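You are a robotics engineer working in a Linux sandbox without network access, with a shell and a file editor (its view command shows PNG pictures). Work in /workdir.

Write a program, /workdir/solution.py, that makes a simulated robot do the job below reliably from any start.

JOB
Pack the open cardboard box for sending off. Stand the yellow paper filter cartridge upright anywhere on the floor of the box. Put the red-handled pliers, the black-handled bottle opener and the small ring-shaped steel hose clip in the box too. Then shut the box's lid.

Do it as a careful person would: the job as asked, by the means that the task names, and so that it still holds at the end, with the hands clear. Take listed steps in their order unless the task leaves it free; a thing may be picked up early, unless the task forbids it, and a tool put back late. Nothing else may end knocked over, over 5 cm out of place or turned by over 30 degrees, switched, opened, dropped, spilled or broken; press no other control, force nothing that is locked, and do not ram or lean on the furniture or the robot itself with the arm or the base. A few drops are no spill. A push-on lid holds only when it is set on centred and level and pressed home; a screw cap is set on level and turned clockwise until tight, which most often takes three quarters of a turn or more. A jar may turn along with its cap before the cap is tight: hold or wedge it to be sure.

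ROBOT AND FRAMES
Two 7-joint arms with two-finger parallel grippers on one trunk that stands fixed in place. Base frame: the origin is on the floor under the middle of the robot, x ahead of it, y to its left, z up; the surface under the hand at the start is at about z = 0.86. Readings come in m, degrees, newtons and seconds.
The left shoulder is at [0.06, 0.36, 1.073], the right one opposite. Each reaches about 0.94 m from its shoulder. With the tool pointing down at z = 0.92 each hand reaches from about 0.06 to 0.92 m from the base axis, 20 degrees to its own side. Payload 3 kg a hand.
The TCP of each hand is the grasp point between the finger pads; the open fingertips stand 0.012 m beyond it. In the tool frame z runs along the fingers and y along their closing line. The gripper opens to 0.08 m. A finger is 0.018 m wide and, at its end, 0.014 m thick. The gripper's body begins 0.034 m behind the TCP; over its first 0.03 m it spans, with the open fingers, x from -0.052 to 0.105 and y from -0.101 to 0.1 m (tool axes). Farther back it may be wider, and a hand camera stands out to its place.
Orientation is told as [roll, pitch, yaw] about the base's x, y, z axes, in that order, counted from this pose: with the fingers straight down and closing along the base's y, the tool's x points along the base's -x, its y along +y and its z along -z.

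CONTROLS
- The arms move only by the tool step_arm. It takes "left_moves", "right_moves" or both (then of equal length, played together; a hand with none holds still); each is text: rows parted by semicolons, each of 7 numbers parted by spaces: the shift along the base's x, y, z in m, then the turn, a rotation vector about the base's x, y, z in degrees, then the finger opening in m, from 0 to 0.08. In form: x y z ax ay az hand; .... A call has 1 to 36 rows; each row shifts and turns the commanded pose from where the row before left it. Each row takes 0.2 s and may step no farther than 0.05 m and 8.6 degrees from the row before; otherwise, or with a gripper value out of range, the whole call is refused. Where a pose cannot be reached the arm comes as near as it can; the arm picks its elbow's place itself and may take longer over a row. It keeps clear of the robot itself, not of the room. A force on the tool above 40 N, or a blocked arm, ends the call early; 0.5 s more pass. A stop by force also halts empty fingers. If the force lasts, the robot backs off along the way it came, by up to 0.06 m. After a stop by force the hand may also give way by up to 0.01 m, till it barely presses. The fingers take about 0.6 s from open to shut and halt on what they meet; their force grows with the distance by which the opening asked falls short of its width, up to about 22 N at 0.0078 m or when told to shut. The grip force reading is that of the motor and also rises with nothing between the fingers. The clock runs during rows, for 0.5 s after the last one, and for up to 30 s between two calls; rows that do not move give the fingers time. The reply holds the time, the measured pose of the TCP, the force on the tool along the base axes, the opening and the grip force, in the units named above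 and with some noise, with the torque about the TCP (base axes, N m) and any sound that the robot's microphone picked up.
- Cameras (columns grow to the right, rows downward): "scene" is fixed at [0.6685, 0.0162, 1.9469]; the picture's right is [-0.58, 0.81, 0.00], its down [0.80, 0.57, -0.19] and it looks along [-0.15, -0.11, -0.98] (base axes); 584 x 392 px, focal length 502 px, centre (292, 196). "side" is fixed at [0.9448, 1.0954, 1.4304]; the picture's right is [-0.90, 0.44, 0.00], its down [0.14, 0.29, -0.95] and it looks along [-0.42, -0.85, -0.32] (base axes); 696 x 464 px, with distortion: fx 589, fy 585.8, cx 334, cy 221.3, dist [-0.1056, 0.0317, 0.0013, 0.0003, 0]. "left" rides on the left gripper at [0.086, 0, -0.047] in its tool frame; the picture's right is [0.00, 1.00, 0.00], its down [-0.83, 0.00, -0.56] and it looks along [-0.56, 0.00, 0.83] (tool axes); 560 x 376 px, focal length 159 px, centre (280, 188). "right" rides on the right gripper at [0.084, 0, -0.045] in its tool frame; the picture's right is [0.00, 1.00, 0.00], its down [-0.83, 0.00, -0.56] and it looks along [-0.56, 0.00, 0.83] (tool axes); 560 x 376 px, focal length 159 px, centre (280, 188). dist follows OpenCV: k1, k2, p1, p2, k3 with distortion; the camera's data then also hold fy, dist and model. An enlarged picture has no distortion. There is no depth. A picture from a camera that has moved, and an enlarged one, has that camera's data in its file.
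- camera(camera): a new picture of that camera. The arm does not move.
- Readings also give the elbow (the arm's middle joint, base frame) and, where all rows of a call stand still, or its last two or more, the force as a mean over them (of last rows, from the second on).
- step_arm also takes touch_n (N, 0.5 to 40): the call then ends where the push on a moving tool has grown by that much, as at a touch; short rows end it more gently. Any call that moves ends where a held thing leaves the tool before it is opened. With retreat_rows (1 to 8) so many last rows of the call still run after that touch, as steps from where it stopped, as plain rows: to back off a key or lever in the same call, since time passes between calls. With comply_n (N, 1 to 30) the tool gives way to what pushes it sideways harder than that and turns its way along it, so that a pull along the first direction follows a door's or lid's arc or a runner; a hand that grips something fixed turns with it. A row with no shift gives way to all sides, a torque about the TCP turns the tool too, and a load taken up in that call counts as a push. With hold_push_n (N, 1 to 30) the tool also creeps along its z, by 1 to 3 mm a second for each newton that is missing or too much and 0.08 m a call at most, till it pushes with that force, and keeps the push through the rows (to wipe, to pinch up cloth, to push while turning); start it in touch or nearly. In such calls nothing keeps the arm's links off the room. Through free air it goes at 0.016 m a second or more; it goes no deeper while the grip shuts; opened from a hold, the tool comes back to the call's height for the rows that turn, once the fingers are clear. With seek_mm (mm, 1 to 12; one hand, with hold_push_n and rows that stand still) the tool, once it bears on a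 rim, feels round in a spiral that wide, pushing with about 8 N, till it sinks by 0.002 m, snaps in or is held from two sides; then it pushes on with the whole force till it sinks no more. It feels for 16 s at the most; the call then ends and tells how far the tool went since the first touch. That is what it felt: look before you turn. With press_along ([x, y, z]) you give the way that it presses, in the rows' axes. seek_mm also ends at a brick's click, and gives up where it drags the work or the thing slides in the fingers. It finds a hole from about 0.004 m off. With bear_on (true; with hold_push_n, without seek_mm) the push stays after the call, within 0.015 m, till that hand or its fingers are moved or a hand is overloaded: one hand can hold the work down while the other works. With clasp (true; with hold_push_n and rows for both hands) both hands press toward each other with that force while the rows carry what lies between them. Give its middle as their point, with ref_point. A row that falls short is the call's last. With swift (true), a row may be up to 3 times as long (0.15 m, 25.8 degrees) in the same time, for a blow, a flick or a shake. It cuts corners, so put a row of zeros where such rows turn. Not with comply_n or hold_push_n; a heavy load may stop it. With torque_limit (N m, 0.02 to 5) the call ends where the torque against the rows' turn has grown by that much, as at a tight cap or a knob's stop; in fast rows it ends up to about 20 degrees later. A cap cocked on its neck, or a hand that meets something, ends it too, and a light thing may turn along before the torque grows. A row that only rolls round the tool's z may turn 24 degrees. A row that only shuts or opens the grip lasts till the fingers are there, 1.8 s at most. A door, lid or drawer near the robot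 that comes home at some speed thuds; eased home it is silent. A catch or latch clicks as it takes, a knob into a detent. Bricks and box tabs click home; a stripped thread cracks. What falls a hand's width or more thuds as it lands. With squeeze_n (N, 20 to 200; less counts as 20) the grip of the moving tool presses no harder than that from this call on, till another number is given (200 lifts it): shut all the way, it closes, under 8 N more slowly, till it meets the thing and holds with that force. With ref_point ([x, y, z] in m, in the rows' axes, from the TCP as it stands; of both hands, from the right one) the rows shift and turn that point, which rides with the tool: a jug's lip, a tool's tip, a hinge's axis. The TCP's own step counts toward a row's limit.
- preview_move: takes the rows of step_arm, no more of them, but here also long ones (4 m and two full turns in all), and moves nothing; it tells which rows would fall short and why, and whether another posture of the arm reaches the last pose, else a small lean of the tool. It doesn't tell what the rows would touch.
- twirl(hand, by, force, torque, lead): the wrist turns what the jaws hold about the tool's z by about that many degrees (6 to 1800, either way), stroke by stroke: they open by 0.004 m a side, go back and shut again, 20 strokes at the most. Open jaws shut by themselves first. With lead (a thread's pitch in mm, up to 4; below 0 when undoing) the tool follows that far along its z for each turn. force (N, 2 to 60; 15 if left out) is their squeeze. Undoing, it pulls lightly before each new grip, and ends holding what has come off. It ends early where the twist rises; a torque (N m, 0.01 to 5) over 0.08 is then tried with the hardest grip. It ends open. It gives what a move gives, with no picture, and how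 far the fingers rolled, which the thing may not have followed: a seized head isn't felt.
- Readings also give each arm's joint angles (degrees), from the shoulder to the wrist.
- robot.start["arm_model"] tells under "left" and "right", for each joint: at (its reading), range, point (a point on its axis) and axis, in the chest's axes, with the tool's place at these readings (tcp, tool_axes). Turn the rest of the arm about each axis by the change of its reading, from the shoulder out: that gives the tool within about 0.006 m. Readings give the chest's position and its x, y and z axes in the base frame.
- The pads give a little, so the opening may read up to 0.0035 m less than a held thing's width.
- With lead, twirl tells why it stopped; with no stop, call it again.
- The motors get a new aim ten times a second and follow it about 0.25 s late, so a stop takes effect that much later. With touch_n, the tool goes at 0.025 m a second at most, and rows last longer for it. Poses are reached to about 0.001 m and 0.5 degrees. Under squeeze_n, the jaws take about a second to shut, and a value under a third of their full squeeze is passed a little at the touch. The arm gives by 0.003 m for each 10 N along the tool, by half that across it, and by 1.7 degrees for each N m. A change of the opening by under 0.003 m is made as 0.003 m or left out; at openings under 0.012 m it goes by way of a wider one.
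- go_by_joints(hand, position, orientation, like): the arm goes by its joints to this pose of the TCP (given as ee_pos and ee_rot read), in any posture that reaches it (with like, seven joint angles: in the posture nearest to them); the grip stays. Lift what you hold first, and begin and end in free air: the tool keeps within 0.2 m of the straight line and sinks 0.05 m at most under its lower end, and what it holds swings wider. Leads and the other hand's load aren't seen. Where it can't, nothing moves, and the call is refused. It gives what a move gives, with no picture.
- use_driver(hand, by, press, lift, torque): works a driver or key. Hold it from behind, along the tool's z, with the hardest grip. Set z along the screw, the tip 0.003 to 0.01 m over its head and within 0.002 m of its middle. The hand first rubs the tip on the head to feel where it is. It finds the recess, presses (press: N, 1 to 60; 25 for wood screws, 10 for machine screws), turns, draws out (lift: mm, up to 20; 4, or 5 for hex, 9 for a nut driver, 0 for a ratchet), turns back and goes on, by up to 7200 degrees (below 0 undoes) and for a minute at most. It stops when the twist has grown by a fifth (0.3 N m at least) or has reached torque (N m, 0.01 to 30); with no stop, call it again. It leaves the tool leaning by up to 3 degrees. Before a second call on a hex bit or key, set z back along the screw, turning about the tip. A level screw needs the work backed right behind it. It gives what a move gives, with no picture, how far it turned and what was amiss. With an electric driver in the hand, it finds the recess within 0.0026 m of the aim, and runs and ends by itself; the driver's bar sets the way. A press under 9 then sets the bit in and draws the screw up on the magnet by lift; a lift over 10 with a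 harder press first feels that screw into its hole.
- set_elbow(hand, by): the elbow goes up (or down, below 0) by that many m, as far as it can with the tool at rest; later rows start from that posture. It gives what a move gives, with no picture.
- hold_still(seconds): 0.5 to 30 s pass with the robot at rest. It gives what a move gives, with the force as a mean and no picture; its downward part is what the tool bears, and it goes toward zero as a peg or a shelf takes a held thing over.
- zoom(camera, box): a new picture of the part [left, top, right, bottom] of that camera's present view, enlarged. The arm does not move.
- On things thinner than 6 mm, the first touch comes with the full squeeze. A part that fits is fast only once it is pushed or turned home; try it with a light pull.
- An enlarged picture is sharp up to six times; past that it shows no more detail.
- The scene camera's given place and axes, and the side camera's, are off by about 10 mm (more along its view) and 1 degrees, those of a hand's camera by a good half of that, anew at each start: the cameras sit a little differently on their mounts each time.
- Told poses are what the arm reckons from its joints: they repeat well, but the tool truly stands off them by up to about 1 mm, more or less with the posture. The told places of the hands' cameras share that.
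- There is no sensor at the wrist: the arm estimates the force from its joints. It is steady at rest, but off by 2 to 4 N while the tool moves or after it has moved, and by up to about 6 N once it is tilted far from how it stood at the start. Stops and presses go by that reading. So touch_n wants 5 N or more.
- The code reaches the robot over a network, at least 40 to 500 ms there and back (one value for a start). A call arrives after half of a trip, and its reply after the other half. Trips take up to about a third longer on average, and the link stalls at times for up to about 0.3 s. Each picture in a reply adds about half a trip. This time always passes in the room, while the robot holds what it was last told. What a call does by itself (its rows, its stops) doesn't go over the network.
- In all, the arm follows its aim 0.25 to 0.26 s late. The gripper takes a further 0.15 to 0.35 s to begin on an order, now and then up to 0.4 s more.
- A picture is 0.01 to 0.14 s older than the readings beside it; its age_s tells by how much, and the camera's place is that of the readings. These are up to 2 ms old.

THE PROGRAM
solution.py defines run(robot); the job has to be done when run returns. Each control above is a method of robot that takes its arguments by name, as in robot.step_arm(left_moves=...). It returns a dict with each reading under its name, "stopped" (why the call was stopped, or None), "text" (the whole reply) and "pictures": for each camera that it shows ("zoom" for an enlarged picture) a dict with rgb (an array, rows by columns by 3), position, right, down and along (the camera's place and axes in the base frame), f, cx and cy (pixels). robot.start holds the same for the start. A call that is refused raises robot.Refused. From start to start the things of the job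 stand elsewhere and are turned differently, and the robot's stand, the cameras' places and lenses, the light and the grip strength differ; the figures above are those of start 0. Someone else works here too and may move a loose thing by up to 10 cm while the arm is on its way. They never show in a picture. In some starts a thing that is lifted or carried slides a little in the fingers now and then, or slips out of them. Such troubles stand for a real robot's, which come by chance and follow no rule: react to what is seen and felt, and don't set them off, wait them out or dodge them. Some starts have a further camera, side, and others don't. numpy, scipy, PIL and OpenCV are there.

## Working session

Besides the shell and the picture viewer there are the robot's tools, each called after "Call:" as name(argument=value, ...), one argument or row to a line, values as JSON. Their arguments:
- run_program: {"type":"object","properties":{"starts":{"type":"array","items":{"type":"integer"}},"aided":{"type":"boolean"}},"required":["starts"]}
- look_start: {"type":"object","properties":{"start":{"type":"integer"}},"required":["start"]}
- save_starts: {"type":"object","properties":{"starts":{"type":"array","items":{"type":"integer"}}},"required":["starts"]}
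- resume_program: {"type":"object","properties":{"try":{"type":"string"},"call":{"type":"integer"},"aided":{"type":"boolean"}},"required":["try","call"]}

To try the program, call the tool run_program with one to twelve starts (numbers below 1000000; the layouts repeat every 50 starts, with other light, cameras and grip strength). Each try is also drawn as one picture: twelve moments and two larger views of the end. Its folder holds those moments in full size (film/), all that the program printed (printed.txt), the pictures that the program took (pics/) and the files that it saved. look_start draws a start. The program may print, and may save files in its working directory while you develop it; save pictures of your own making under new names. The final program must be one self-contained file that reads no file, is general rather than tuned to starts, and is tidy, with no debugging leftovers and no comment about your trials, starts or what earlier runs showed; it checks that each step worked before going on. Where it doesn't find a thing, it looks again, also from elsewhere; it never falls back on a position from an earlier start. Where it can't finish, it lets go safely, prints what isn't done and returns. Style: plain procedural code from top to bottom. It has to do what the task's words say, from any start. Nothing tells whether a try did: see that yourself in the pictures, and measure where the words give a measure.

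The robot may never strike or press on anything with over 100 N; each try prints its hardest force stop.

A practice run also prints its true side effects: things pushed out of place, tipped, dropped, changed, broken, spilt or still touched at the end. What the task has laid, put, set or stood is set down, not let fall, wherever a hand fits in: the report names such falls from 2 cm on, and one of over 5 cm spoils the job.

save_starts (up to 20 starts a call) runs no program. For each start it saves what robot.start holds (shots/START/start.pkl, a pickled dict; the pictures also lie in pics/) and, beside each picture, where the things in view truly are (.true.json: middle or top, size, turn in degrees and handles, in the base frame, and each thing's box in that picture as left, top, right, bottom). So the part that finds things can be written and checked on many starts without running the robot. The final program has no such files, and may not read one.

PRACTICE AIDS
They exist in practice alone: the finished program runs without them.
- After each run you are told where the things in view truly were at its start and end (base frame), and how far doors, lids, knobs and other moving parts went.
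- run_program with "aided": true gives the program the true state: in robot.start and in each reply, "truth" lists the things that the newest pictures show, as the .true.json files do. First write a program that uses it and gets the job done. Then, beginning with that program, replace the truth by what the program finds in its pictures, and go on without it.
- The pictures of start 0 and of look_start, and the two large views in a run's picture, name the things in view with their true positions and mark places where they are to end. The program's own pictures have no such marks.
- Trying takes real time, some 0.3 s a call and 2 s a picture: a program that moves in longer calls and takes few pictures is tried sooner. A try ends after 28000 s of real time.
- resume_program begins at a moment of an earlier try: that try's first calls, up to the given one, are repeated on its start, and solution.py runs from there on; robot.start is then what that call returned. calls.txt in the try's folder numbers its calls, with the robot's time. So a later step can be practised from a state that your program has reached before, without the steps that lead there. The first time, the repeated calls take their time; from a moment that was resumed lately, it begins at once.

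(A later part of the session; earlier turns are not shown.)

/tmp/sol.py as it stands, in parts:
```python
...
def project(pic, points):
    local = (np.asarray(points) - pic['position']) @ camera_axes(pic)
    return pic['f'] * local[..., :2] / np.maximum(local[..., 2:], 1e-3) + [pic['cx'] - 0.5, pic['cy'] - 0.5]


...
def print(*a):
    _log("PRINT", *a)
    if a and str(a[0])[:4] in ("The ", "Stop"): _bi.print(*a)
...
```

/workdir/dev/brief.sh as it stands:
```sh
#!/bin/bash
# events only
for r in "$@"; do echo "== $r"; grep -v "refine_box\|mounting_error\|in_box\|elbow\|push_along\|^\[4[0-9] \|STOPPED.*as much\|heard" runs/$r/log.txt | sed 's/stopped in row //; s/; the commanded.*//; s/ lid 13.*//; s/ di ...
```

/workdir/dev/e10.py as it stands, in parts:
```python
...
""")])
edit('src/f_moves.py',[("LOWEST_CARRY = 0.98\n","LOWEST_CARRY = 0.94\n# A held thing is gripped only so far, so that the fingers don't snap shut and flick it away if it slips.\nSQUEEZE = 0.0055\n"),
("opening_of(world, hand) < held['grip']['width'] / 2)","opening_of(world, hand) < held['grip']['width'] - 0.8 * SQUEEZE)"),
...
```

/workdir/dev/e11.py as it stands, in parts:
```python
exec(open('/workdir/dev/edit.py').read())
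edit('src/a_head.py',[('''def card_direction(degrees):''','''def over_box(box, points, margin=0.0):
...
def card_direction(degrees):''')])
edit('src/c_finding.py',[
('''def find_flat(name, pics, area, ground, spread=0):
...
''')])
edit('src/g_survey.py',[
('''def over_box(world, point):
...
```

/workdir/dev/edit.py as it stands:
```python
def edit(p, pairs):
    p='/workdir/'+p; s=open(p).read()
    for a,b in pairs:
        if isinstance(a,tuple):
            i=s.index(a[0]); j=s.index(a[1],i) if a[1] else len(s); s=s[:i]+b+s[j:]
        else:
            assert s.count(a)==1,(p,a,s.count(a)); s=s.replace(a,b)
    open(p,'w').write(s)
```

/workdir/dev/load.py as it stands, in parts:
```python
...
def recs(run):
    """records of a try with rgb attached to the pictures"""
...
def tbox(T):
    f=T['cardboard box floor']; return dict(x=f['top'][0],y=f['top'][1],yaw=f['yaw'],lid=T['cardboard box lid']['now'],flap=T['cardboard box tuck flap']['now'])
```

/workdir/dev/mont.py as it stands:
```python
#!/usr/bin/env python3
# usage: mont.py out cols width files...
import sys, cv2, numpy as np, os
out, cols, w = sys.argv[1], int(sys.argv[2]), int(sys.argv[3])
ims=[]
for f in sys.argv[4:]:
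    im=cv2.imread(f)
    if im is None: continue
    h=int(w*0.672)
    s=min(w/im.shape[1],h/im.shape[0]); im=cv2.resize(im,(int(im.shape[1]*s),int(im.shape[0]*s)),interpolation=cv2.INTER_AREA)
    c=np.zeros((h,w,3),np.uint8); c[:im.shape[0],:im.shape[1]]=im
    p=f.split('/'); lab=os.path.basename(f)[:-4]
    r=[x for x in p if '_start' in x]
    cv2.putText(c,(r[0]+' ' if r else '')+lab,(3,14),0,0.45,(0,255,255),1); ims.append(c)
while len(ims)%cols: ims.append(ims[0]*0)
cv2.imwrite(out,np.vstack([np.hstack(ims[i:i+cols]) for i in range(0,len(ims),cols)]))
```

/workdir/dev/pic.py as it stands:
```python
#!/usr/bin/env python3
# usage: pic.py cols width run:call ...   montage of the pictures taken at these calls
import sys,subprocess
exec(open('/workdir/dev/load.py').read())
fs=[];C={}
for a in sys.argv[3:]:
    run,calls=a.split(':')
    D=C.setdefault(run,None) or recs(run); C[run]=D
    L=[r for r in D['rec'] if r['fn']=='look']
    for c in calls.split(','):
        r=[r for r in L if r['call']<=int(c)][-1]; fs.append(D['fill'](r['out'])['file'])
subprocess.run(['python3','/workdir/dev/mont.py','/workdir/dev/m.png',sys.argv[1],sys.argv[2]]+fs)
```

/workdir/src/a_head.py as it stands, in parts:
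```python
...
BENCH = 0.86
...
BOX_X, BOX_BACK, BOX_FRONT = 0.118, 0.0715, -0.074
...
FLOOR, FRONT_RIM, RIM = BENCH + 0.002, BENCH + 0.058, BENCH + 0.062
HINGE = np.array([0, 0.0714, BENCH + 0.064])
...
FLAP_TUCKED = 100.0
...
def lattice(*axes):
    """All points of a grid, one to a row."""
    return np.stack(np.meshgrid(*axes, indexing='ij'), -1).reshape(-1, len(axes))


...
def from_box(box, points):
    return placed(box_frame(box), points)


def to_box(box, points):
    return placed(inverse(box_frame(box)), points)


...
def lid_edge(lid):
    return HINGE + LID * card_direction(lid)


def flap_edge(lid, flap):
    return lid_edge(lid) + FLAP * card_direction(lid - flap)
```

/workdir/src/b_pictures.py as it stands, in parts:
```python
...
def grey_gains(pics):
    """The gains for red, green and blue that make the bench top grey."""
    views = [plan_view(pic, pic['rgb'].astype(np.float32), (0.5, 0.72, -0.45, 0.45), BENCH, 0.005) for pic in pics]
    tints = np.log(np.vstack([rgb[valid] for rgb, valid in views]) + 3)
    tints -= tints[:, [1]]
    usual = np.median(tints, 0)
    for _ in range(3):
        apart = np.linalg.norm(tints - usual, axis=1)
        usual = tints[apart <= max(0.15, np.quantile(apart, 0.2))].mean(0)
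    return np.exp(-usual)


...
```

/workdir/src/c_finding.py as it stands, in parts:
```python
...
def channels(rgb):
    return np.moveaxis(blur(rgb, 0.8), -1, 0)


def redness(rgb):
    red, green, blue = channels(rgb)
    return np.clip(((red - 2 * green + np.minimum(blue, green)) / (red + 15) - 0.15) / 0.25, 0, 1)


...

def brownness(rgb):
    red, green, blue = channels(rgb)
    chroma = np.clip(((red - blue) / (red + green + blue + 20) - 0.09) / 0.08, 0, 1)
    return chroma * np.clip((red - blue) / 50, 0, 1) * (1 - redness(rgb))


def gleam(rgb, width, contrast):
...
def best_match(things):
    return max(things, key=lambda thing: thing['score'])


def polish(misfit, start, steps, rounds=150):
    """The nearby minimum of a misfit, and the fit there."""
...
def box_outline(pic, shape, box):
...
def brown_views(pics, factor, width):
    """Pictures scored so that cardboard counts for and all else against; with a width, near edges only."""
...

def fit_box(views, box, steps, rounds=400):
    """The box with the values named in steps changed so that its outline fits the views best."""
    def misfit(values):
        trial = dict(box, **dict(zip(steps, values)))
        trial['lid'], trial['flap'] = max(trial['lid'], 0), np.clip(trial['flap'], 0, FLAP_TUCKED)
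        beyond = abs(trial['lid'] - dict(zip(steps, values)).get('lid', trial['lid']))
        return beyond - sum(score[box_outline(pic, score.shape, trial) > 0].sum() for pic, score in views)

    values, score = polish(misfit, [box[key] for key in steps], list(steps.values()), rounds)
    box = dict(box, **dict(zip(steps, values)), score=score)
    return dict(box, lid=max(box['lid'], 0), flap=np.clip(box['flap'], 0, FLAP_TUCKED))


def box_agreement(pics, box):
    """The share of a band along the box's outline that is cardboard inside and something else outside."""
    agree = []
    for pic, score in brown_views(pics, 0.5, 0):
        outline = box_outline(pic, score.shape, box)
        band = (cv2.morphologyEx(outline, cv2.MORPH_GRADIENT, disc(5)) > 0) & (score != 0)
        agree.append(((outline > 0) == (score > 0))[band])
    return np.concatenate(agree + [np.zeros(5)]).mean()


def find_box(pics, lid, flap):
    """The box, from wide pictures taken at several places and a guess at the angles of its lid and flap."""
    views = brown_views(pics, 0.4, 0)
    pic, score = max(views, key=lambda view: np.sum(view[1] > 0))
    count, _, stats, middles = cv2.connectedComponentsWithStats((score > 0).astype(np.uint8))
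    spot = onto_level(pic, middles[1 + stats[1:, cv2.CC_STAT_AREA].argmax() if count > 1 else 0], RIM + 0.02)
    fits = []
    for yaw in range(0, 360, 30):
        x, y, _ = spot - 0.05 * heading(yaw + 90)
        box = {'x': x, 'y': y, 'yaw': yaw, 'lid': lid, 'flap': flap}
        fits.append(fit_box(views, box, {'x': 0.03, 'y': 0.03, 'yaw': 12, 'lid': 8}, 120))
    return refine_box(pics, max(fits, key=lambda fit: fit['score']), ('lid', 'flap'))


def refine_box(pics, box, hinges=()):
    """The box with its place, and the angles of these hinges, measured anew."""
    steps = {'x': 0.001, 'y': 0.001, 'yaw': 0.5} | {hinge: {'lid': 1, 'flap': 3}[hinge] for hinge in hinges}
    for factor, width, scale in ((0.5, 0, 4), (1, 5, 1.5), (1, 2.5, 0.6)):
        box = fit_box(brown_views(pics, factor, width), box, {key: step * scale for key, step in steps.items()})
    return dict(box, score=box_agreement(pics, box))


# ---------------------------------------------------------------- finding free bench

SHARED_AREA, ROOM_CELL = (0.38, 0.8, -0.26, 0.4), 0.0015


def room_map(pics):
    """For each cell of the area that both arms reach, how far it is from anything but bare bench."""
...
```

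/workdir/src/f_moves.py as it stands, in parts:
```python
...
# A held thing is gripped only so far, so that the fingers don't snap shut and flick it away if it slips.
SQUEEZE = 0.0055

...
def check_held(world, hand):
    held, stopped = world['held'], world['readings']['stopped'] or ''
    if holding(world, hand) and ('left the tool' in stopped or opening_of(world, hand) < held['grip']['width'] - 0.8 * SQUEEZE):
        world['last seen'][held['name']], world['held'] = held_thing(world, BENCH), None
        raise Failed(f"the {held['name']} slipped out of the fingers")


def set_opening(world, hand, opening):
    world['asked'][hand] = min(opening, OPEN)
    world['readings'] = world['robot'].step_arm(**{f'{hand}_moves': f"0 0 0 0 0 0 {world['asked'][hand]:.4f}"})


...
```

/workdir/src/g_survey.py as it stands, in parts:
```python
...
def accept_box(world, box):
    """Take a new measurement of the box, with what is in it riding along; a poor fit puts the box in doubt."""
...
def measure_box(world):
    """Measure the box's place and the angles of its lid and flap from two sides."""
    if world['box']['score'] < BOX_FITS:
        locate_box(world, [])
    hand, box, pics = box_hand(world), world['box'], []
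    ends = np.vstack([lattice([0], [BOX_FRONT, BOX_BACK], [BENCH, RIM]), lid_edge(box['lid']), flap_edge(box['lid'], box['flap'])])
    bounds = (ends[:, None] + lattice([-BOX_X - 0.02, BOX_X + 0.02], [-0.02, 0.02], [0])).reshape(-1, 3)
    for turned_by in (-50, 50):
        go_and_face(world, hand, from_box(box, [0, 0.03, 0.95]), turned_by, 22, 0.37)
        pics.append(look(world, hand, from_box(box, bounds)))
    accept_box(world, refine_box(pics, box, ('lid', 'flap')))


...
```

View /workdir/dev/m1.png

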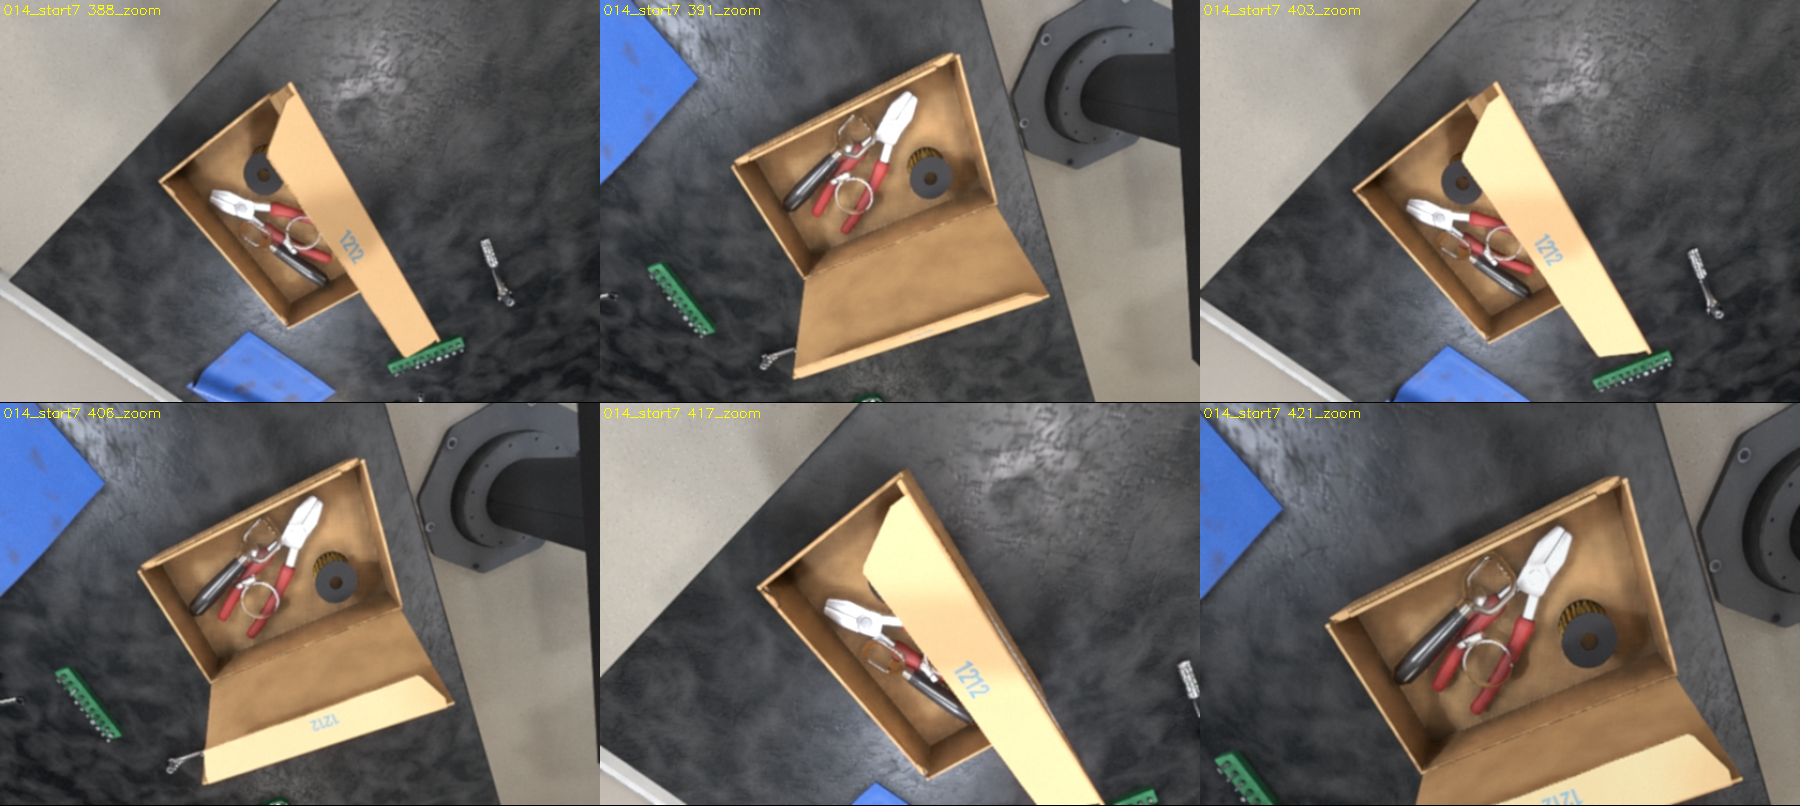

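```bash
cd /workdir; cat > dev/grips.py <<'E'
import pickle,sys,numpy as np,re
for run in sys.argv[1:]:
    D=pickle.load(open(f'/workdir/runs/{run}/rec.pkl','rb')); T=D['track']; o=[]
    for l in open(f'/workdir/runs/{run}/log.txt'):
        m=re.match(r'\[(\d+) \d+s\] approach (\w+) (\w+)',l)
        if m:
            c,n,h=int(m[1]),m[2],m[3]; t=[r for k,r in T if k>c][1:5]
            o.append('%s%s %s'%(n[0],h[0],'/'.join('%.0f'%r[h+'_grasp_force'] for r in t[:3]))+' %.1f'%(t[0][h+'_opening']*1e3))
    print(run,' | '.join(o))
E
python3 dev/grips.py 014_start{9,6,7,2,10,11}; cat dev/t_rim.py; python3 dev/t_rim.py 014_start6 014_start2 014_start10 014_start11; dev/brief.sh 014_start2 014_start10 014_start11 | grep -v "close_look\|approach"
```

```text
014_start9 fl 24/0/0 43.9 | fr 24/24/23 43.2 | pl 24/24/24 48.5 | pr 24/24/24 48.3 | ol 24/24/24 19.4 | or 24/23/25 19.4 | cl 24/24/24 40.6 | cr 24/0/0 39.4 | cr 23/24/22 40.1
014_start6 fr 40/40/39 44.0 | pl 40/40/40 48.1 | pr 40/40/40 48.1 | ol 40/40/40 19.6 | or 40/40/40 19.2 | cr 39/39/40 41.1
014_start7 fr 21/20/0 43.5 | fr 21/21/21 43.9 | pl 21/13/13 49.3 | pl 20/13/13 48.3 | pr 22/13/13 48.4 | ol 20/21/21 19.6 | or 21/21/21 19.4 | cl 20/19/0 40.2 | cr 21/20/21 39.6
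014_start2 fr 23/23/24 43.2 | pl 23/2/0 48.2 | pl 23/0/0 48.4 | pl 23/23/23 48.2 | pr 23/22/22 48.4 | ol 23/23/23 19.2 | or 23/23/23 19.2 | cl 23/23/24 39.6
014_start10 fl 21/21/21 44.0 | pl 20/20/21 48.4 | ol 21/20/21 19.5 | cr 20/20/18 40.3
014_start11 fr 31/31/31 43.9 | pl 31/19/19 48.2 | ol 31/19/20 19.4 | cl 31/19/19 40.3
exec(open('/workdir/dev/load.py').read())
for f in ('d_room','e_plans','f_moves'): exec(open(f'/workdir/src/{f}.py').read())
for run in sys.argv[1:]:
    D=pickle.load(open(f'/workdir/runs/{run}/rec.pkl','rb')); T={}; tr=D['track']
    for i,(c,r) in enumerate(tr):
        for t in r.get('truth') or []: T[NM.get(t['name'],t['name'])+(' floor' if 'top' in t else '')]=t
        for h in ('left','right'):
            P,R=tool_pose(dict(readings=r),h)
            if P[2]<.9 and r[h+'_grasp_force']>10 and i+1<len(tr) and tr[i+1][1][h+'_grasp_force']<10 and 'cardboard box floor' in T:
                b=tbox(T); q=to_box(b,P)
                if abs(q[0])>.1 or abs(q[1])>.07: continue
                n=min(HEIGHT,key=lambda n:np.linalg.norm(np.array(T[n]['centre'])-P))
                pts=box_points(b); lb=to_box(b,pts); front=pts[lb[:,1]<-.069].T; back=pts[lb[:,1]>.068].T
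                H=moved((P,R),HAND); Rb=box_frame(b)[1].T
                F=Rb@(np.array(r[h+'_contact_force'])-tr[i-1][1][h+'_contact_force'])
                yl=yaw_and_lean(Rb@R)
                print(run[4:],c,n[:4],h[0],(q-[0,0,.862])*1e3,'yaw %.0f'%yl[0],yl[1][:2],'front',np.array([gap([p],front) for p in H[:3]])*1e3,'back',np.array([gap([p],back) for p in H[:5]])*1e3,'F',F,(r['stopped'] or '')[48:58],'lid',T['cardboard box lid']['now'])
start6 142 plie r [ -0.1 -10.9  34.7] yaw 150 [ 4.9 -3.1] front [ 4.2  9.8 15.4] back [ 3.   1.4  3.  30.  30. ] F [-0.2 -0.7  5.6]  lid 130.2
start6 201 open r [-49.8 -20.6  33.4] yaw 163 [ 5.5 -1.7] front [ 5.4 11.2 17. ] back [ 6.4  5.4  5.7 30.  30. ] F [-0.1  1.6  0.2]  lid 130.3
start6 227 clip r [-28.1  13.7  32.5] yaw 106 [-0.1 -0. ] front [30. 30. 30.] back [10.8  7.8  6.5  8.4 30. ] F [ 0.1 -2.1 -0.7]  lid 130.3
start2 184 plie r [ -2.  -11.4  34.3] yaw 33 [5.3 3.1] front [ 3.3  8.9 14.5] back [ 4.9  3.3  4.4 30.  30. ] F [0.3 1.3 1.9]  lid 130.2
start2 245 open r [ 51.2 -19.9  34. ] yaw 18 [5.2 1.8] front [ 6.  11.7 17.6] back [ 6.2  5.   5.2 30.  30. ] F [-0.1  0.7 -0.8]  lid 130.3
start10 105 plie l [  1.1 -10.8  34.7] yaw 149 [ 5.6 -3.6] front [ 2.8  8.3 13.8] back [ 4.8  3.2  4.  30.  30. ] F [1.  0.6 1.7]  lid 130.2
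start10 136 open l [-47.6 -18.9  34.2] yaw 163 [ 5.6 -1.5] front [ 5.9 11.8 17.6] back [ 5.9  5.   5.3 30.  30. ] F [ 0.1  0.2 -0.4]  lid 130.4
start10 166 clip r [-27.   10.   33.2] yaw 109 [-0.4 -0.1] front [30.  26.6 25.2] back [ 9.8  7.1  5.7 11.4 30. ] F [0.  1.  0.2]  lid 130.5
start11 109 plie l [  1.1 -11.1  33.9] yaw 32 [5.3 3.3] front [ 2.7  8.3 13.9] back [ 4.2  2.8  3.9 30.  30. ] F [ 0.6 -0.5 -0.1]  lid 130.2
start11 141 open l [ 46.9 -19.9  34.2] yaw 18 [5.6 2.3] front [ 5.5 11.3 17.1] back [ 6.8  5.6  6.  30.  30. ] F [-0.4 -0.7  0.8]  lid 130.3
start11 173 clip l [23.1 10.6 35.9] yaw -90 [27.7 -4.8] front [30. 30. 28.] back [30. 30. 30. 30. 30.] F [ 1.1  1.1 -0.9]  lid 130.3
== 014_start2
[80 148s] release f[-63  24  25]/-108/t0
[103 184s] STOPPED 5 (left hand): the held thing left the tool
[103 184s]   held pliers off [  2   0 -69] yaw -2 tilt 1 op 0.0407 F 1.5 z 0.945
[103 184s] PRINT the pliers slipped out of the fingers
[109 193s] on_bench pliers 0.83 err [-1.7  1.2] 0 tilt 1
[127 220s] STOPPED 5 (left hand): the held thing left the tool
[127 220s]   held pliers off [  2   3 -69] yaw 2 tilt 1 op 0.0434 F 0.1 z 0.945
[127 220s] PRINT the pliers slipped out of the fingers
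[133 229s] on_bench pliers 0.83 err [-1.3  0.9] 0 tilt 1
[162 272s] release f[-63  24  25]/-108/t0
[187 317s] release f[-63  24  25]/-108/t0 p[ 1 -8  8]/-147/t1
[222 367s] release f[-63  24  25]/-108/t0 p[ 1 -8  8]/-147/t1
[248 413s] release f[-63  24  25]/-108/t0 p[ 1 -8  8]/-147/t1 o[ 41 -27  14]/-157/t20
[276 466s] release f[-63  23  25]/-108/t0 p[ 1 -8  8]/-147/t1 o[ 41 -27  14]/-157/t20 c[34 -5 21]/2/t25
[333 571s] PRINT The box is packed and shut.
[335 576s] END f[-62  24  25]/-108/t0 p[ 1 -7  8]/-147/t1 o[ 41 -27  14]/-157/t20 c[34 -4 21]/2/t25 lid -0.0 flap 100.0 front
== 014_start10
[78 145s] release f[60 21 25]/22/t0
[108 202s] release f[60 21 25]/22/t0 p[-1 -8  8]/-32/t1
[139 261s] release f[60 21 25]/22/t0 p[-1 -8  8]/-32/t1 o[-39 -32  14]/-20/t37
[169 325s] release f[60 21 25]/22/t0 p[-1 -8  8]/-32/t1 o[-39 -32  14]/-20/t37 c[-28   9  20]/127/t4
[222 427s] PRINT The box is packed and shut.
[225 433s] END f[60 21 25]/22/t0 p[-1 -8  8]/-32/t1 o[-39 -32  13]/-20/t37 c[-28   9  20]/127/t4 lid -0.0 flap 100.0 front 0.
== 014_start11
[53 56s] on_bench filter 0.88 err [ 0.5 -0.3] -0 tilt 0
[53 56s] on_bench pliers 0.96 err [ 0.1 -1.1] -0 tilt 1
[53 56s] on_bench opener 0.79 err [-1.7 -0.6] -0 tilt 0
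[53 56s] on_bench clip 0.84 err [-1.8 -1.2] -1 tilt 0
[82 132s] release f[-62  21  25]/85/t0
[112 173s] release f[-62  21  25]/85/t0 p[ 4 -8  8]/-147/t1
[144 226s] release f[-62  21  25]/85/t0 p[ 4 -8  8]/-147/t1 o[ 37 -30  14]/-158/t18
[176 287s] release f[-62  21  25]/85/t0 p[ 4 -8  8]/-147/t1 o[ 37 -30  14]/-158/t18 c[25 10 20]/79/t1
[233 378s] PRINT The box is packed and shut.
[236 383s] END f[-62  20  25]/85/t0 p[ 4 -8  8]/-147/t1 o[ 37 -30  14]/-157/t18 c[24  9 20]/79/t1 lid -0.0 flap 100.0 front 0
```

```bash
cd /workdir; ls runs | tr '\n' ' '; echo; for r in runs/01[0-4]_*; do [ -f $r/log.txt ] && grep -A1 "held thing left" $r/log.txt | grep -v "^--" | sed 's/stopped in row //; s/: the held thing left.*//' | paste - - | sed "s|^|${r#runs/} |" | cut -c1-150; done; sed -n 100,106p runs/014_start2/calls.txt | cut -c1-260
```

```text
003_start2 003_start6 004_start2 005_start2 006_start2 007_start2 008_start2 009_start3 009_start58 009_start6 009_start9 010_start1 010_start2 011_start1 011_start2 011_start52 012_start0 012_start1 012_start10 012_start11 012_start2 012_start3 012_start4 012_start5 012_start6 012_start7 012_start8 012_start9 013_start0 013_start3 013_start4 013_start5 013_start8 013_start9 014_start10 014_start11 014_start2 014_start6 014_start7 014_start9 
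011_start2 [7 12s] STOPPED 4 (left hand)	[7 12s]   held pliers off [  2   0 -59] yaw -0 tilt 1 op 0.0 z 0.935
011_start2 [21 30s] STOPPED 5 (left hand)	[21 30s]   held pliers off [ 14  -6 -86] yaw -2 tilt 1 op 0.0 z 0.962
012_start0 [319 458s] STOPPED 5 (left hand)	[319 458s]   held pliers off [ -2   5 -24] yaw -4 tilt 1 op 0.0378 z 0.900
012_start0 [365 510s] STOPPED 4 (left hand)	[365 510s]   held pliers off [ -2  -1 -51] yaw -1 tilt 1 op 0.0 z 0.927
012_start0 [389 540s] STOPPED 3 (left hand)	[389 540s]   held pliers off [ -3  -9 -42] yaw 8 tilt 5 op 0.038 z 0.922
012_start0 [735 959s] STOPPED 5 (left hand)	[735 959s]   held pliers off [ -1   1 -68] yaw 3 tilt 1 op 0.0 z 0.944
012_start0 [752 978s] STOPPED 4 (left hand)	[752 978s]   held pliers off [ -16  -35 -105] yaw 15 tilt 179 op 0.0199 z 0.982
012_start10 [151 271s] STOPPED 9 (right hand)	[151 271s] heard: thud
012_start2 [162 281s] STOPPED 9 (left hand)	[162 281s] heard: thud
012_start6 [64 98s] STOPPED 8 (right hand)	[64 98s]   held filter off [ 27  29 -88] yaw 0 tilt 0 op 0.0085 z 0.992
012_start6 [170 227s] STOPPED 5 (left hand)	[170 227s] heard: thud
012_start7 [69 113s] STOPPED 5 (right hand)	[69 113s]   held filter off [ -2   0 -22] yaw 0 tilt 0 op 0.0243 z 0.928
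012_start7 [153 236s] STOPPED 5 (left hand)	[153 236s]   held opener off [  0   2 -71] yaw 0 tilt 4 op 0.0 z 0.948
012_start7 [232 358s] STOPPED 5 (left hand)	[232 358s]   held clip off [ -4   4 -63] yaw 0 tilt 0 op 0.0127 z 0.938
012_start9 [99 154s] STOPPED 11 (right hand)	[99 154s] heard: thud
013_start0 [149 235s] STOPPED 4 (left hand)	[149 235s] heard: thud
013_start9 [78 129s] STOPPED 5 (left hand)	[78 129s]   held filter off [ -2   9 -26] yaw -0 tilt 0 op 0.0 z 0.925
013_start9 [130 207s] STOPPED 4 (left hand)	[130 207s]   held pliers off [ -1  -2 -54] yaw -2 tilt 1 op 0.0156 z 0.930
013_start9 [335 506s] STOPPED 7 (left hand)	[335 506s]   held clip off [-27 -88 -85] yaw 0 tilt 72 op 0.0 z 0.980
014_start2 [103 184s] STOPPED 5 (left hand)	[103 184s]   held pliers off [  2   0 -69] yaw -2 tilt 1 op 0.0407 F 1.5 z 0.945
014_start2 [127 220s] STOPPED 5 (left hand)	[127 220s]   held pliers off [  2   3 -69] yaw 2 tilt 1 op 0.0434 F 0.1 z 0.945
014_start7 [65 109s] STOPPED 18 (right hand)	[65 109s] heard: thud
014_start7 [145 243s] STOPPED 3 (left hand)	[145 243s]   held pliers off [ 14  74 -49] yaw -16 tilt 177 op 0.0433 F 0.1 z 0.926
014_start7 [296 473s] STOPPED 5 (left hand)	[296 473s]   held clip off [-28 -14 -70] yaw 0 tilt 0 op 0.0306 F 0.1 z 0.945
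014_start9 [73 124s] STOPPED 6 (left hand)	[73 124s]   held filter off [ -4   2 -63] yaw -0 tilt 0 op 0.0379 F 0.0 z 0.962
014_start9 [294 463s] STOPPED 5 (right hand)	[294 463s]   held clip off [ 21  -3 -62] yaw -0 tilt 0 op 0.0342 F 0.0 z 0.937
100 180.1 s step_arm
101 182.1 s step_arm
102 182.4 s preview_move
103 184.3 s step_arm
104 184.6 s preview_move
105 185.7 s step_arm
106 186.1 s preview_move
```

```bash
cd /workdir; cat > dev/t_flap.py <<'E'
exec(open('/workdir/dev/load.py').read())
for run in sys.argv[1:]:
    D=recs(run); o=[]
    for r in D['rec']:
        if r['fn']=='refine_box' and len(r['args'])==3 and len(r['args'][0])==2:
            t=tbox(r['truth'])
            if t['flap']<95: continue
            for p in D['fill'](r['args'][0])[:1]:
                if t['lid']>50: pts=from_box(t,(lid_edge(t['lid'])+flap_edge(t['lid'],t['flap']))/2+np.outer([-.07,.07],X))
                else: pts=from_box(t,HINGE+[0,-.07,0]+np.outer([-.07,.07],X))
                px=project(p,pts).astype(int); 
                o.append('lid %.0f %s'%(t['lid'],[tuple(int(v) for v in p['rgb'][min(y,p['rgb'].shape[0]-1),min(x,p['rgb'].shape[1]-1)]) for x,y in px]))
    print(run,np.round(D['G']['right'],2).tolist(),' | '.join(o))
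E
python3 dev/t_flap.py 014_start{9,6,7,2,10,11} 013_start{0,3,5,8,4} 012_start{1,2,3,4,5,6,7,8}
```

```text
014_start9 [1.0, 1.0, 0.9599999785423279] lid 103 [(209, 169, 123), (242, 200, 148)] | lid -0 [(237, 189, 134), (254, 255, 246)]
014_start6 [0.9900000095367432, 1.0, 0.9900000095367432] lid 102 [(194, 158, 117), (199, 165, 122)] | lid -0 [(193, 154, 108), (197, 200, 204)]
014_start7 [1.0, 1.0, 0.9900000095367432] lid 103 [(255, 247, 191), (255, 245, 191)] | lid 95 [(254, 244, 186), (255, 252, 195)]
014_start2 [0.9599999785423279, 1.0, 1.0700000524520874] lid 102 [(200, 162, 118), (175, 140, 103)] | lid -0 [(203, 160, 114), (191, 193, 200)]
014_start10 [0.9700000286102295, 1.0, 1.0299999713897705] lid 102 [(235, 193, 142), (234, 191, 141)] | lid -0 [(203, 160, 110), (237, 240, 244)]
014_start11 [0.9800000190734863, 1.0, 1.059999942779541] lid 103 [(225, 180, 130), (223, 181, 130)] | lid -0 [(199, 157, 109), (250, 255, 255)]
013_start0 [0.9599999785423279, 1.0, 0.9900000095367432] lid 102 [(233, 198, 148), (235, 201, 151)] | lid -0 [(230, 185, 130), (244, 255, 253)]
013_start3 [0.9800000190734863, 1.0, 1.0499999523162842] lid 102 [(208, 169, 124), (188, 152, 110)] | lid -0 [(201, 159, 114), (249, 255, 255)]
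013_start5 [0.9900000095367432, 1.0, 1.0] lid 101 [(220, 182, 133), (222, 181, 133)] | lid 0 [(224, 178, 125), (252, 255, 255)]
013_start8 [1.0700000524520874, 1.0, 0.9300000071525574] lid 103 [(226, 177, 128), (185, 144, 101)] | lid -0 [(188, 147, 102), (252, 244, 232)]
013_start4 [0.9800000190734863, 1.0, 0.9599999785423279] lid 102 [(210, 169, 123), (204, 163, 118)] | lid -0 [(178, 141, 99), (239, 239, 234)]
012_start1 [0.9599999785423279, 1.0, 1.0199999809265137] lid 102 [(241, 223, 172), (244, 224, 171)] | lid -0 [(235, 194, 141), (236, 241, 245)]
012_start2 [0.9599999785423279, 1.0, 1.0700000524520874] 
012_start3 [0.9800000190734863, 1.0, 1.0499999523162842] 
012_start4 [0.9800000190734863, 1.0, 0.9599999785423279] 
012_start5 [0.9900000095367432, 1.0, 1.0] 
012_start6 [1.0, 1.0, 0.9900000095367432] lid 102 [(194, 159, 115), (199, 164, 120)] | lid -0 [(185, 147, 101), (171, 174, 176)]
012_start7 [1.0, 1.0, 0.9900000095367432] 
012_start8 [1.0700000524520874, 1.0, 0.9300000071525574] 
```

```bash
cd /workdir; cat > dev/e12.py <<'E'
exec(open('/workdir/dev/edit.py').read())
edit('src/c_finding.py',[
('''def brownness(rgb):
    red, green, blue = channels(rgb)
    chroma = np.clip(((red - blue) / (red + green + blue + 20) - 0.09) / 0.08, 0, 1)
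    return chroma * np.clip((red - blue) / 50, 0, 1) * (1 - redness(rgb))
''','''def brownness(rgb):
    """Cardboard, also where it is overexposed."""
    red, green, blue = channels(rgb)
    chroma = np.clip(((red - blue) / (red + green + blue + 20) - 0.09) / 0.08, 0, 1)
    return np.maximum(chroma, red > 228) * np.clip((red - blue) / 50, 0, 1) * (1 - redness(rgb))
'''),
(('def fit_box(','def box_agreement'),'''def outline_fit(views, box):
    return sum(score[box_outline(pic, score.shape, box) > 0].sum() for pic, score in views)


def fit_box(views, box, steps, rounds=400):
    """The box with the values named in steps changed so that its outline fits the views best."""
    def changed(values):
        trial = dict(box, **dict(zip(steps, values)))
        return dict(trial, lid=abs(trial['lid']), flap=FLAP_TUCKED - abs(FLAP_TUCKED - abs(trial['flap'])))

    values, score = polish(lambda trial: -outline_fit(views, changed(trial)), [box[key] for key in steps],
                           list(steps.values()), rounds)
    return dict(changed(values), score=score)


'''),
('''    return refine_box(pics, max(fits, key=lambda fit: fit['score']), ('lid', 'flap'))
''','''    return refine_box_and_lid(pics, best_match(fits))
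'''),
('''    return dict(box, score=box_agreement(pics, box))
''','''    return dict(box, score=box_agreement(pics, box))


def refine_box_and_lid(pics, box):
    """The box measured anew, with its lid and flap looked for at all angles."""
    views = brown_views(pics, 0.5, 0)
    trials = [dict(box, lid=lid, flap=flap) for lid in range(0, 170, 4) for flap in (30, 60, 80, FLAP_TUCKED)]
    return refine_box(pics, max(trials, key=lambda trial: outline_fit(views, trial)), ('lid', 'flap'))
'''),
])
edit('src/g_survey.py',[
('''    ends = np.vstack([lattice([0], [BOX_FRONT, BOX_BACK], [BENCH, RIM]), lid_edge(box['lid']), flap_edge(box['lid'], box['flap'])])
''','''    ends = np.vstack([lattice([0], [BOX_FRONT, BOX_BACK], [BENCH, RIM]), lid_edge(90), lid_edge(box['lid']),
                      flap_edge(box['lid'], box['flap'])])
'''),
("accept_box(world, refine_box(pics, box, ('lid', 'flap')))","accept_box(world, refine_box_and_lid(pics, box))"),
])
edit('src/f_moves.py',[("SQUEEZE = 0.0055","SQUEEZE = 0.0085"),("- 0.8 * SQUEEZE","- 0.6 * SQUEEZE"),
('''    world['readings'] = world['robot'].step_arm(**{f'{hand}_moves': f"0 0 0 0 0 0 {world['asked'][hand]:.4f}"})
''','''    for _ in range(3):
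        world['readings'] = world['robot'].step_arm(**{f'{hand}_moves': f"0 0 0 0 0 0 {world['asked'][hand]:.4f}"})
        if not world['readings']['stopped']:
            break
''')])
E
python3 dev/e12.py
cat > dev/t_lid.py <<'E'
exec(open('/workdir/dev/load.py').read())
for run in sys.argv[1:]:
    D=recs(run); o=[]
    for r in D['rec']:
        if r['fn']=='refine_box' and len(r['args'])==3 and len(r['args'][0])==2:
            t=tbox(r['truth']); b=refine_box_and_lid(D['fill'](r['args'][0]),r['args'][1])
            o.append('%.0f/%.0f: %.1f/%.0f %.2f%s'%(t['lid'],t['flap'],b['lid']-t['lid'],b['flap']-t['flap'],b['score'],' (was %.1f %.2f)'%(r['out']['lid']-t['lid'],r['out']['score']) if abs(r['out']['lid']-b['lid'])>1 else '')+(' E%s'%(to_box(t,[b['x'],b['y'],0])[:2]*1e3) if np.hypot(b['x']-t['x'],b['y']-t['y'])>.002 else ''))
    print(run[2:],' | '.join(o),flush=True)
E
time (python3 dev/t_lid.py 014_start{7,9,6,2,10,11} 012_start1 & python3 dev/t_lid.py 013_start{0,3,5,8,4} 012_start6; wait)
```

```text
3_start0 130/59: -0.8/2 0.96 | 130/59: -0.8/3 0.96 (was -30.4 0.96) | 101/59: -0.5/5 0.97 | 102/100: -0.4/-1 0.97 (was -102.5 0.96) | -0/100: 0.2/-11 0.95
4_start7 130/59: -0.5/1 0.96 | 130/59: -0.6/1 0.97 (was -30.2 0.97) | 101/59: -0.2/3 0.97 | 103/100: -0.2/-2 0.96 (was -102.9 0.82) | 95/100: 0.5/-12 0.95 (was -94.6 0.86)
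4_start9 130/59: -0.2/-1 0.96 | 130/59: -0.5/-0 0.96 (was -30.5 0.97) | 101/59: -0.0/6 0.96 | 103/100: -0.1/-1 0.95 (was -103.0 0.95) | -0/100: 0.7/-2 0.95
3_start3 130/59: -0.2/1 0.96 | 131/59: 0.1/0 0.96 (was -31.2 0.96) | 100/59: -0.2/5 0.94 | 102/100: -0.1/-1 0.95 (was -102.0 0.95) | -0/100: 0.3/-11 0.95
4_start6 130/59: 3.1/4 0.96 (was 1.2 0.96) | 130/59: 1.7/1 0.97 (was -30.3 0.96) | 100/59: 0.4/3 0.95 | 102/100: 0.5/-0 0.96 (was -102.2 0.96) | -0/100: 0.1/-7 0.96
3_start5 130/59: 1.7/4 0.96 | 130/59: 1.8/4 0.96 (was -30.3 0.96) | 100/59: -0.3/-1 0.95 | 101/100: 0.0/-0 0.95 (was -101.4 0.95) | 0/100: 0.5/-7 0.96
4_start2 130/59: -0.1/31 0.95 | 130/59: -0.8/32 0.95 (was -30.3 0.96) | 101/59: -0.0/5 0.96 | 102/100: 0.1/-4 0.97 (was -102.5 0.96) | -0/100: 0.1/-13 0.97
3_start8 130/59: -0.6/1 0.96 | 130/59: -0.2/-0 0.96 (was -30.2 0.96) | 101/59: -0.3/4 0.97 | 103/100: -0.2/-4 0.97 (was -102.6 0.97) | -0/100: 0.8/-6 0.95
4_start10 130/59: 0.0/-1 0.98 | 130/59: -0.0/-0 0.97 (was -30.5 0.97) | 100/59: -0.3/4 0.96 | 102/100: 0.0/-3 0.96 (was -102.4 0.95) | -0/100: 1.0/-10 0.97
3_start4 130/59: 2.5/3 0.97 (was 1.1 0.97) | 130/59: 2.1/3 0.96 (was -30.2 0.96) | 100/59: -0.4/0 0.95 | 102/100: 0.1/-3 0.96 (was -101.7 0.96) | -0/100: 0.9/-7 0.95
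4_start11 130/59: 1.2/-0 0.97 (was 0.1 0.96) | 130/59: 0.6/-2 0.97 (was -30.3 0.96) | 101/59: 0.2/2 0.97 | 103/100: 0.5/-1 0.96 (was -102.6 0.96) | -0/100: 0.2/-3 0.97
2_start6 130/59: 2.5/2 0.97 | 131/59: 2.2/2 0.96 (was -30.9 0.97) | 100/59: 0.2/3 0.95 | 102/100: 0.3/-1 0.96 (was -102.0 0.96) | -0/100: 0.2/-8 0.97
2_start1 130/59: 0.1/4 0.95 | 131/59: 0.9/5 0.94 (was -30.8 0.95) | 101/59: -1.0/-2 0.95 | 102/100: -1.2/-9 0.94 (was -102.4 0.91) | -0/100: 0.8/-8 0.92
real	0m32.581s
user	0m55.823s
sys	0m2.525s
```

```bash
cd /workdir; cat > dev/e13.py <<'E'
exec(open('/workdir/dev/edit.py').read())
edit('src/c_finding.py',[
('''with its lid and flap looked for at all angles."""''','''with its flap, and its lid looked for at all angles."""'''),
("[dict(box, lid=lid, flap=flap) for lid in range(0, 170, 4) for flap in (30, 60, 80, FLAP_TUCKED)]","[dict(box, lid=lid) for lid in range(0, 170, 3)]")])
E
python3 dev/e13.py; sed -i "s/ (was %.1f %.2f)'%(r\['out'\]\['lid'\]-t\['lid'\],r\['out'\]\['score'\]) if abs(r\['out'\]\['lid'\]-b\['lid'\])>1 else ''/'/" dev/t_lid.py; sed -i "s/b=refine_box_and_lid(D\['fill'\](r\['args'\]\[0\]),r\['args'\]\[1\])/b=refine_box_and_lid(D['fill'](r['args'][0]),dict(r['args'][1],flap=100 if t['flap']>90 else 60))/" dev/t_lid.py
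(python3 dev/t_lid.py 014_start{7,9,6,2} 012_start1 & python3 dev/t_lid.py 013_start{0,3,5,8,4} ; wait); python3 dev/pic.py 3 600 014_start9:332,338,341; grep "in_box" runs/014_start9/log.txt | tail -5
```

```text
3_start0 130/59: -0.8/2 0.96 | 130/59: -0.9/3 0.97 | 101/59: -0.5/5 0.96 | 102/100: -0.3/-0 0.97 | -0/100: 0.2/-5 0.95
4_start7 130/59: -0.5/-0 0.96 | 130/59: -0.6/1 0.97 | 101/59: -0.1/4 0.97 | 103/100: -0.3/-0 0.96 | 95/100: 0.0/-2 0.95
3_start3 130/59: -0.4/1 0.96 | 131/59: 0.1/0 0.96 | 100/59: -0.2/6 0.94 | 102/100: -0.1/-0 0.95 | -0/100: 0.1/-4 0.94
4_start9 130/59: -0.7/-1 0.96 | 130/59: -0.8/-0 0.96 | 101/59: 0.0/9 0.96 | 103/100: -0.1/-1 0.95 | -0/100: 0.7/-2 0.95
3_start5 130/59: 1.9/4 0.96 | 130/59: 0.9/2 0.96 | 100/59: -0.3/0 0.95 | 101/100: -0.0/-0 0.95 | 0/100: 0.5/-7 0.96
4_start6 130/59: 1.9/1 0.96 | 130/59: 1.7/1 0.97 | 100/59: 0.4/4 0.95 | 102/100: 0.5/-2 0.96 | -0/100: 0.1/-7 0.96
3_start8 130/59: -0.4/0 0.96 | 130/59: -0.5/-1 0.97 | 101/59: -0.2/4 0.97 | 103/100: -0.3/-0 0.97 | -0/100: 0.8/-10 0.95
4_start2 130/59: -0.2/1 0.97 | 130/59: -0.5/-1 0.96 | 101/59: 0.0/3 0.96 | 102/100: 0.1/-2 0.96 | -0/100: 0.1/-2 0.97
3_start4 130/59: 1.6/2 0.97 | 130/59: 2.1/3 0.96 | 100/59: -0.2/3 0.95 | 102/100: 0.1/-1 0.96 | -0/100: 0.1/-8 0.96
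2_start1 130/59: 0.4/5 0.95 | 131/59: 0.6/5 0.94 | 101/59: -1.0/-1 0.94 | 102/100: -1.0/-0 0.94 | -0/100: 0.0/-4 0.92
[332 536s] in_box pliers 0.83 err [-2.   0.6] -0 tilt 1
[332 536s] in_box opener 0.69 err [-2.3  0.8] -4 tilt 19
[332 536s] in_box clip 0.51 err [0.4 0.4] -47 tilt 13
[338 545s] in_box clip 0.46 err [0.7 0.3] -47 tilt 13
[341 550s] in_box clip 0.43 err [-0.   0.6] 25 tilt 13
```

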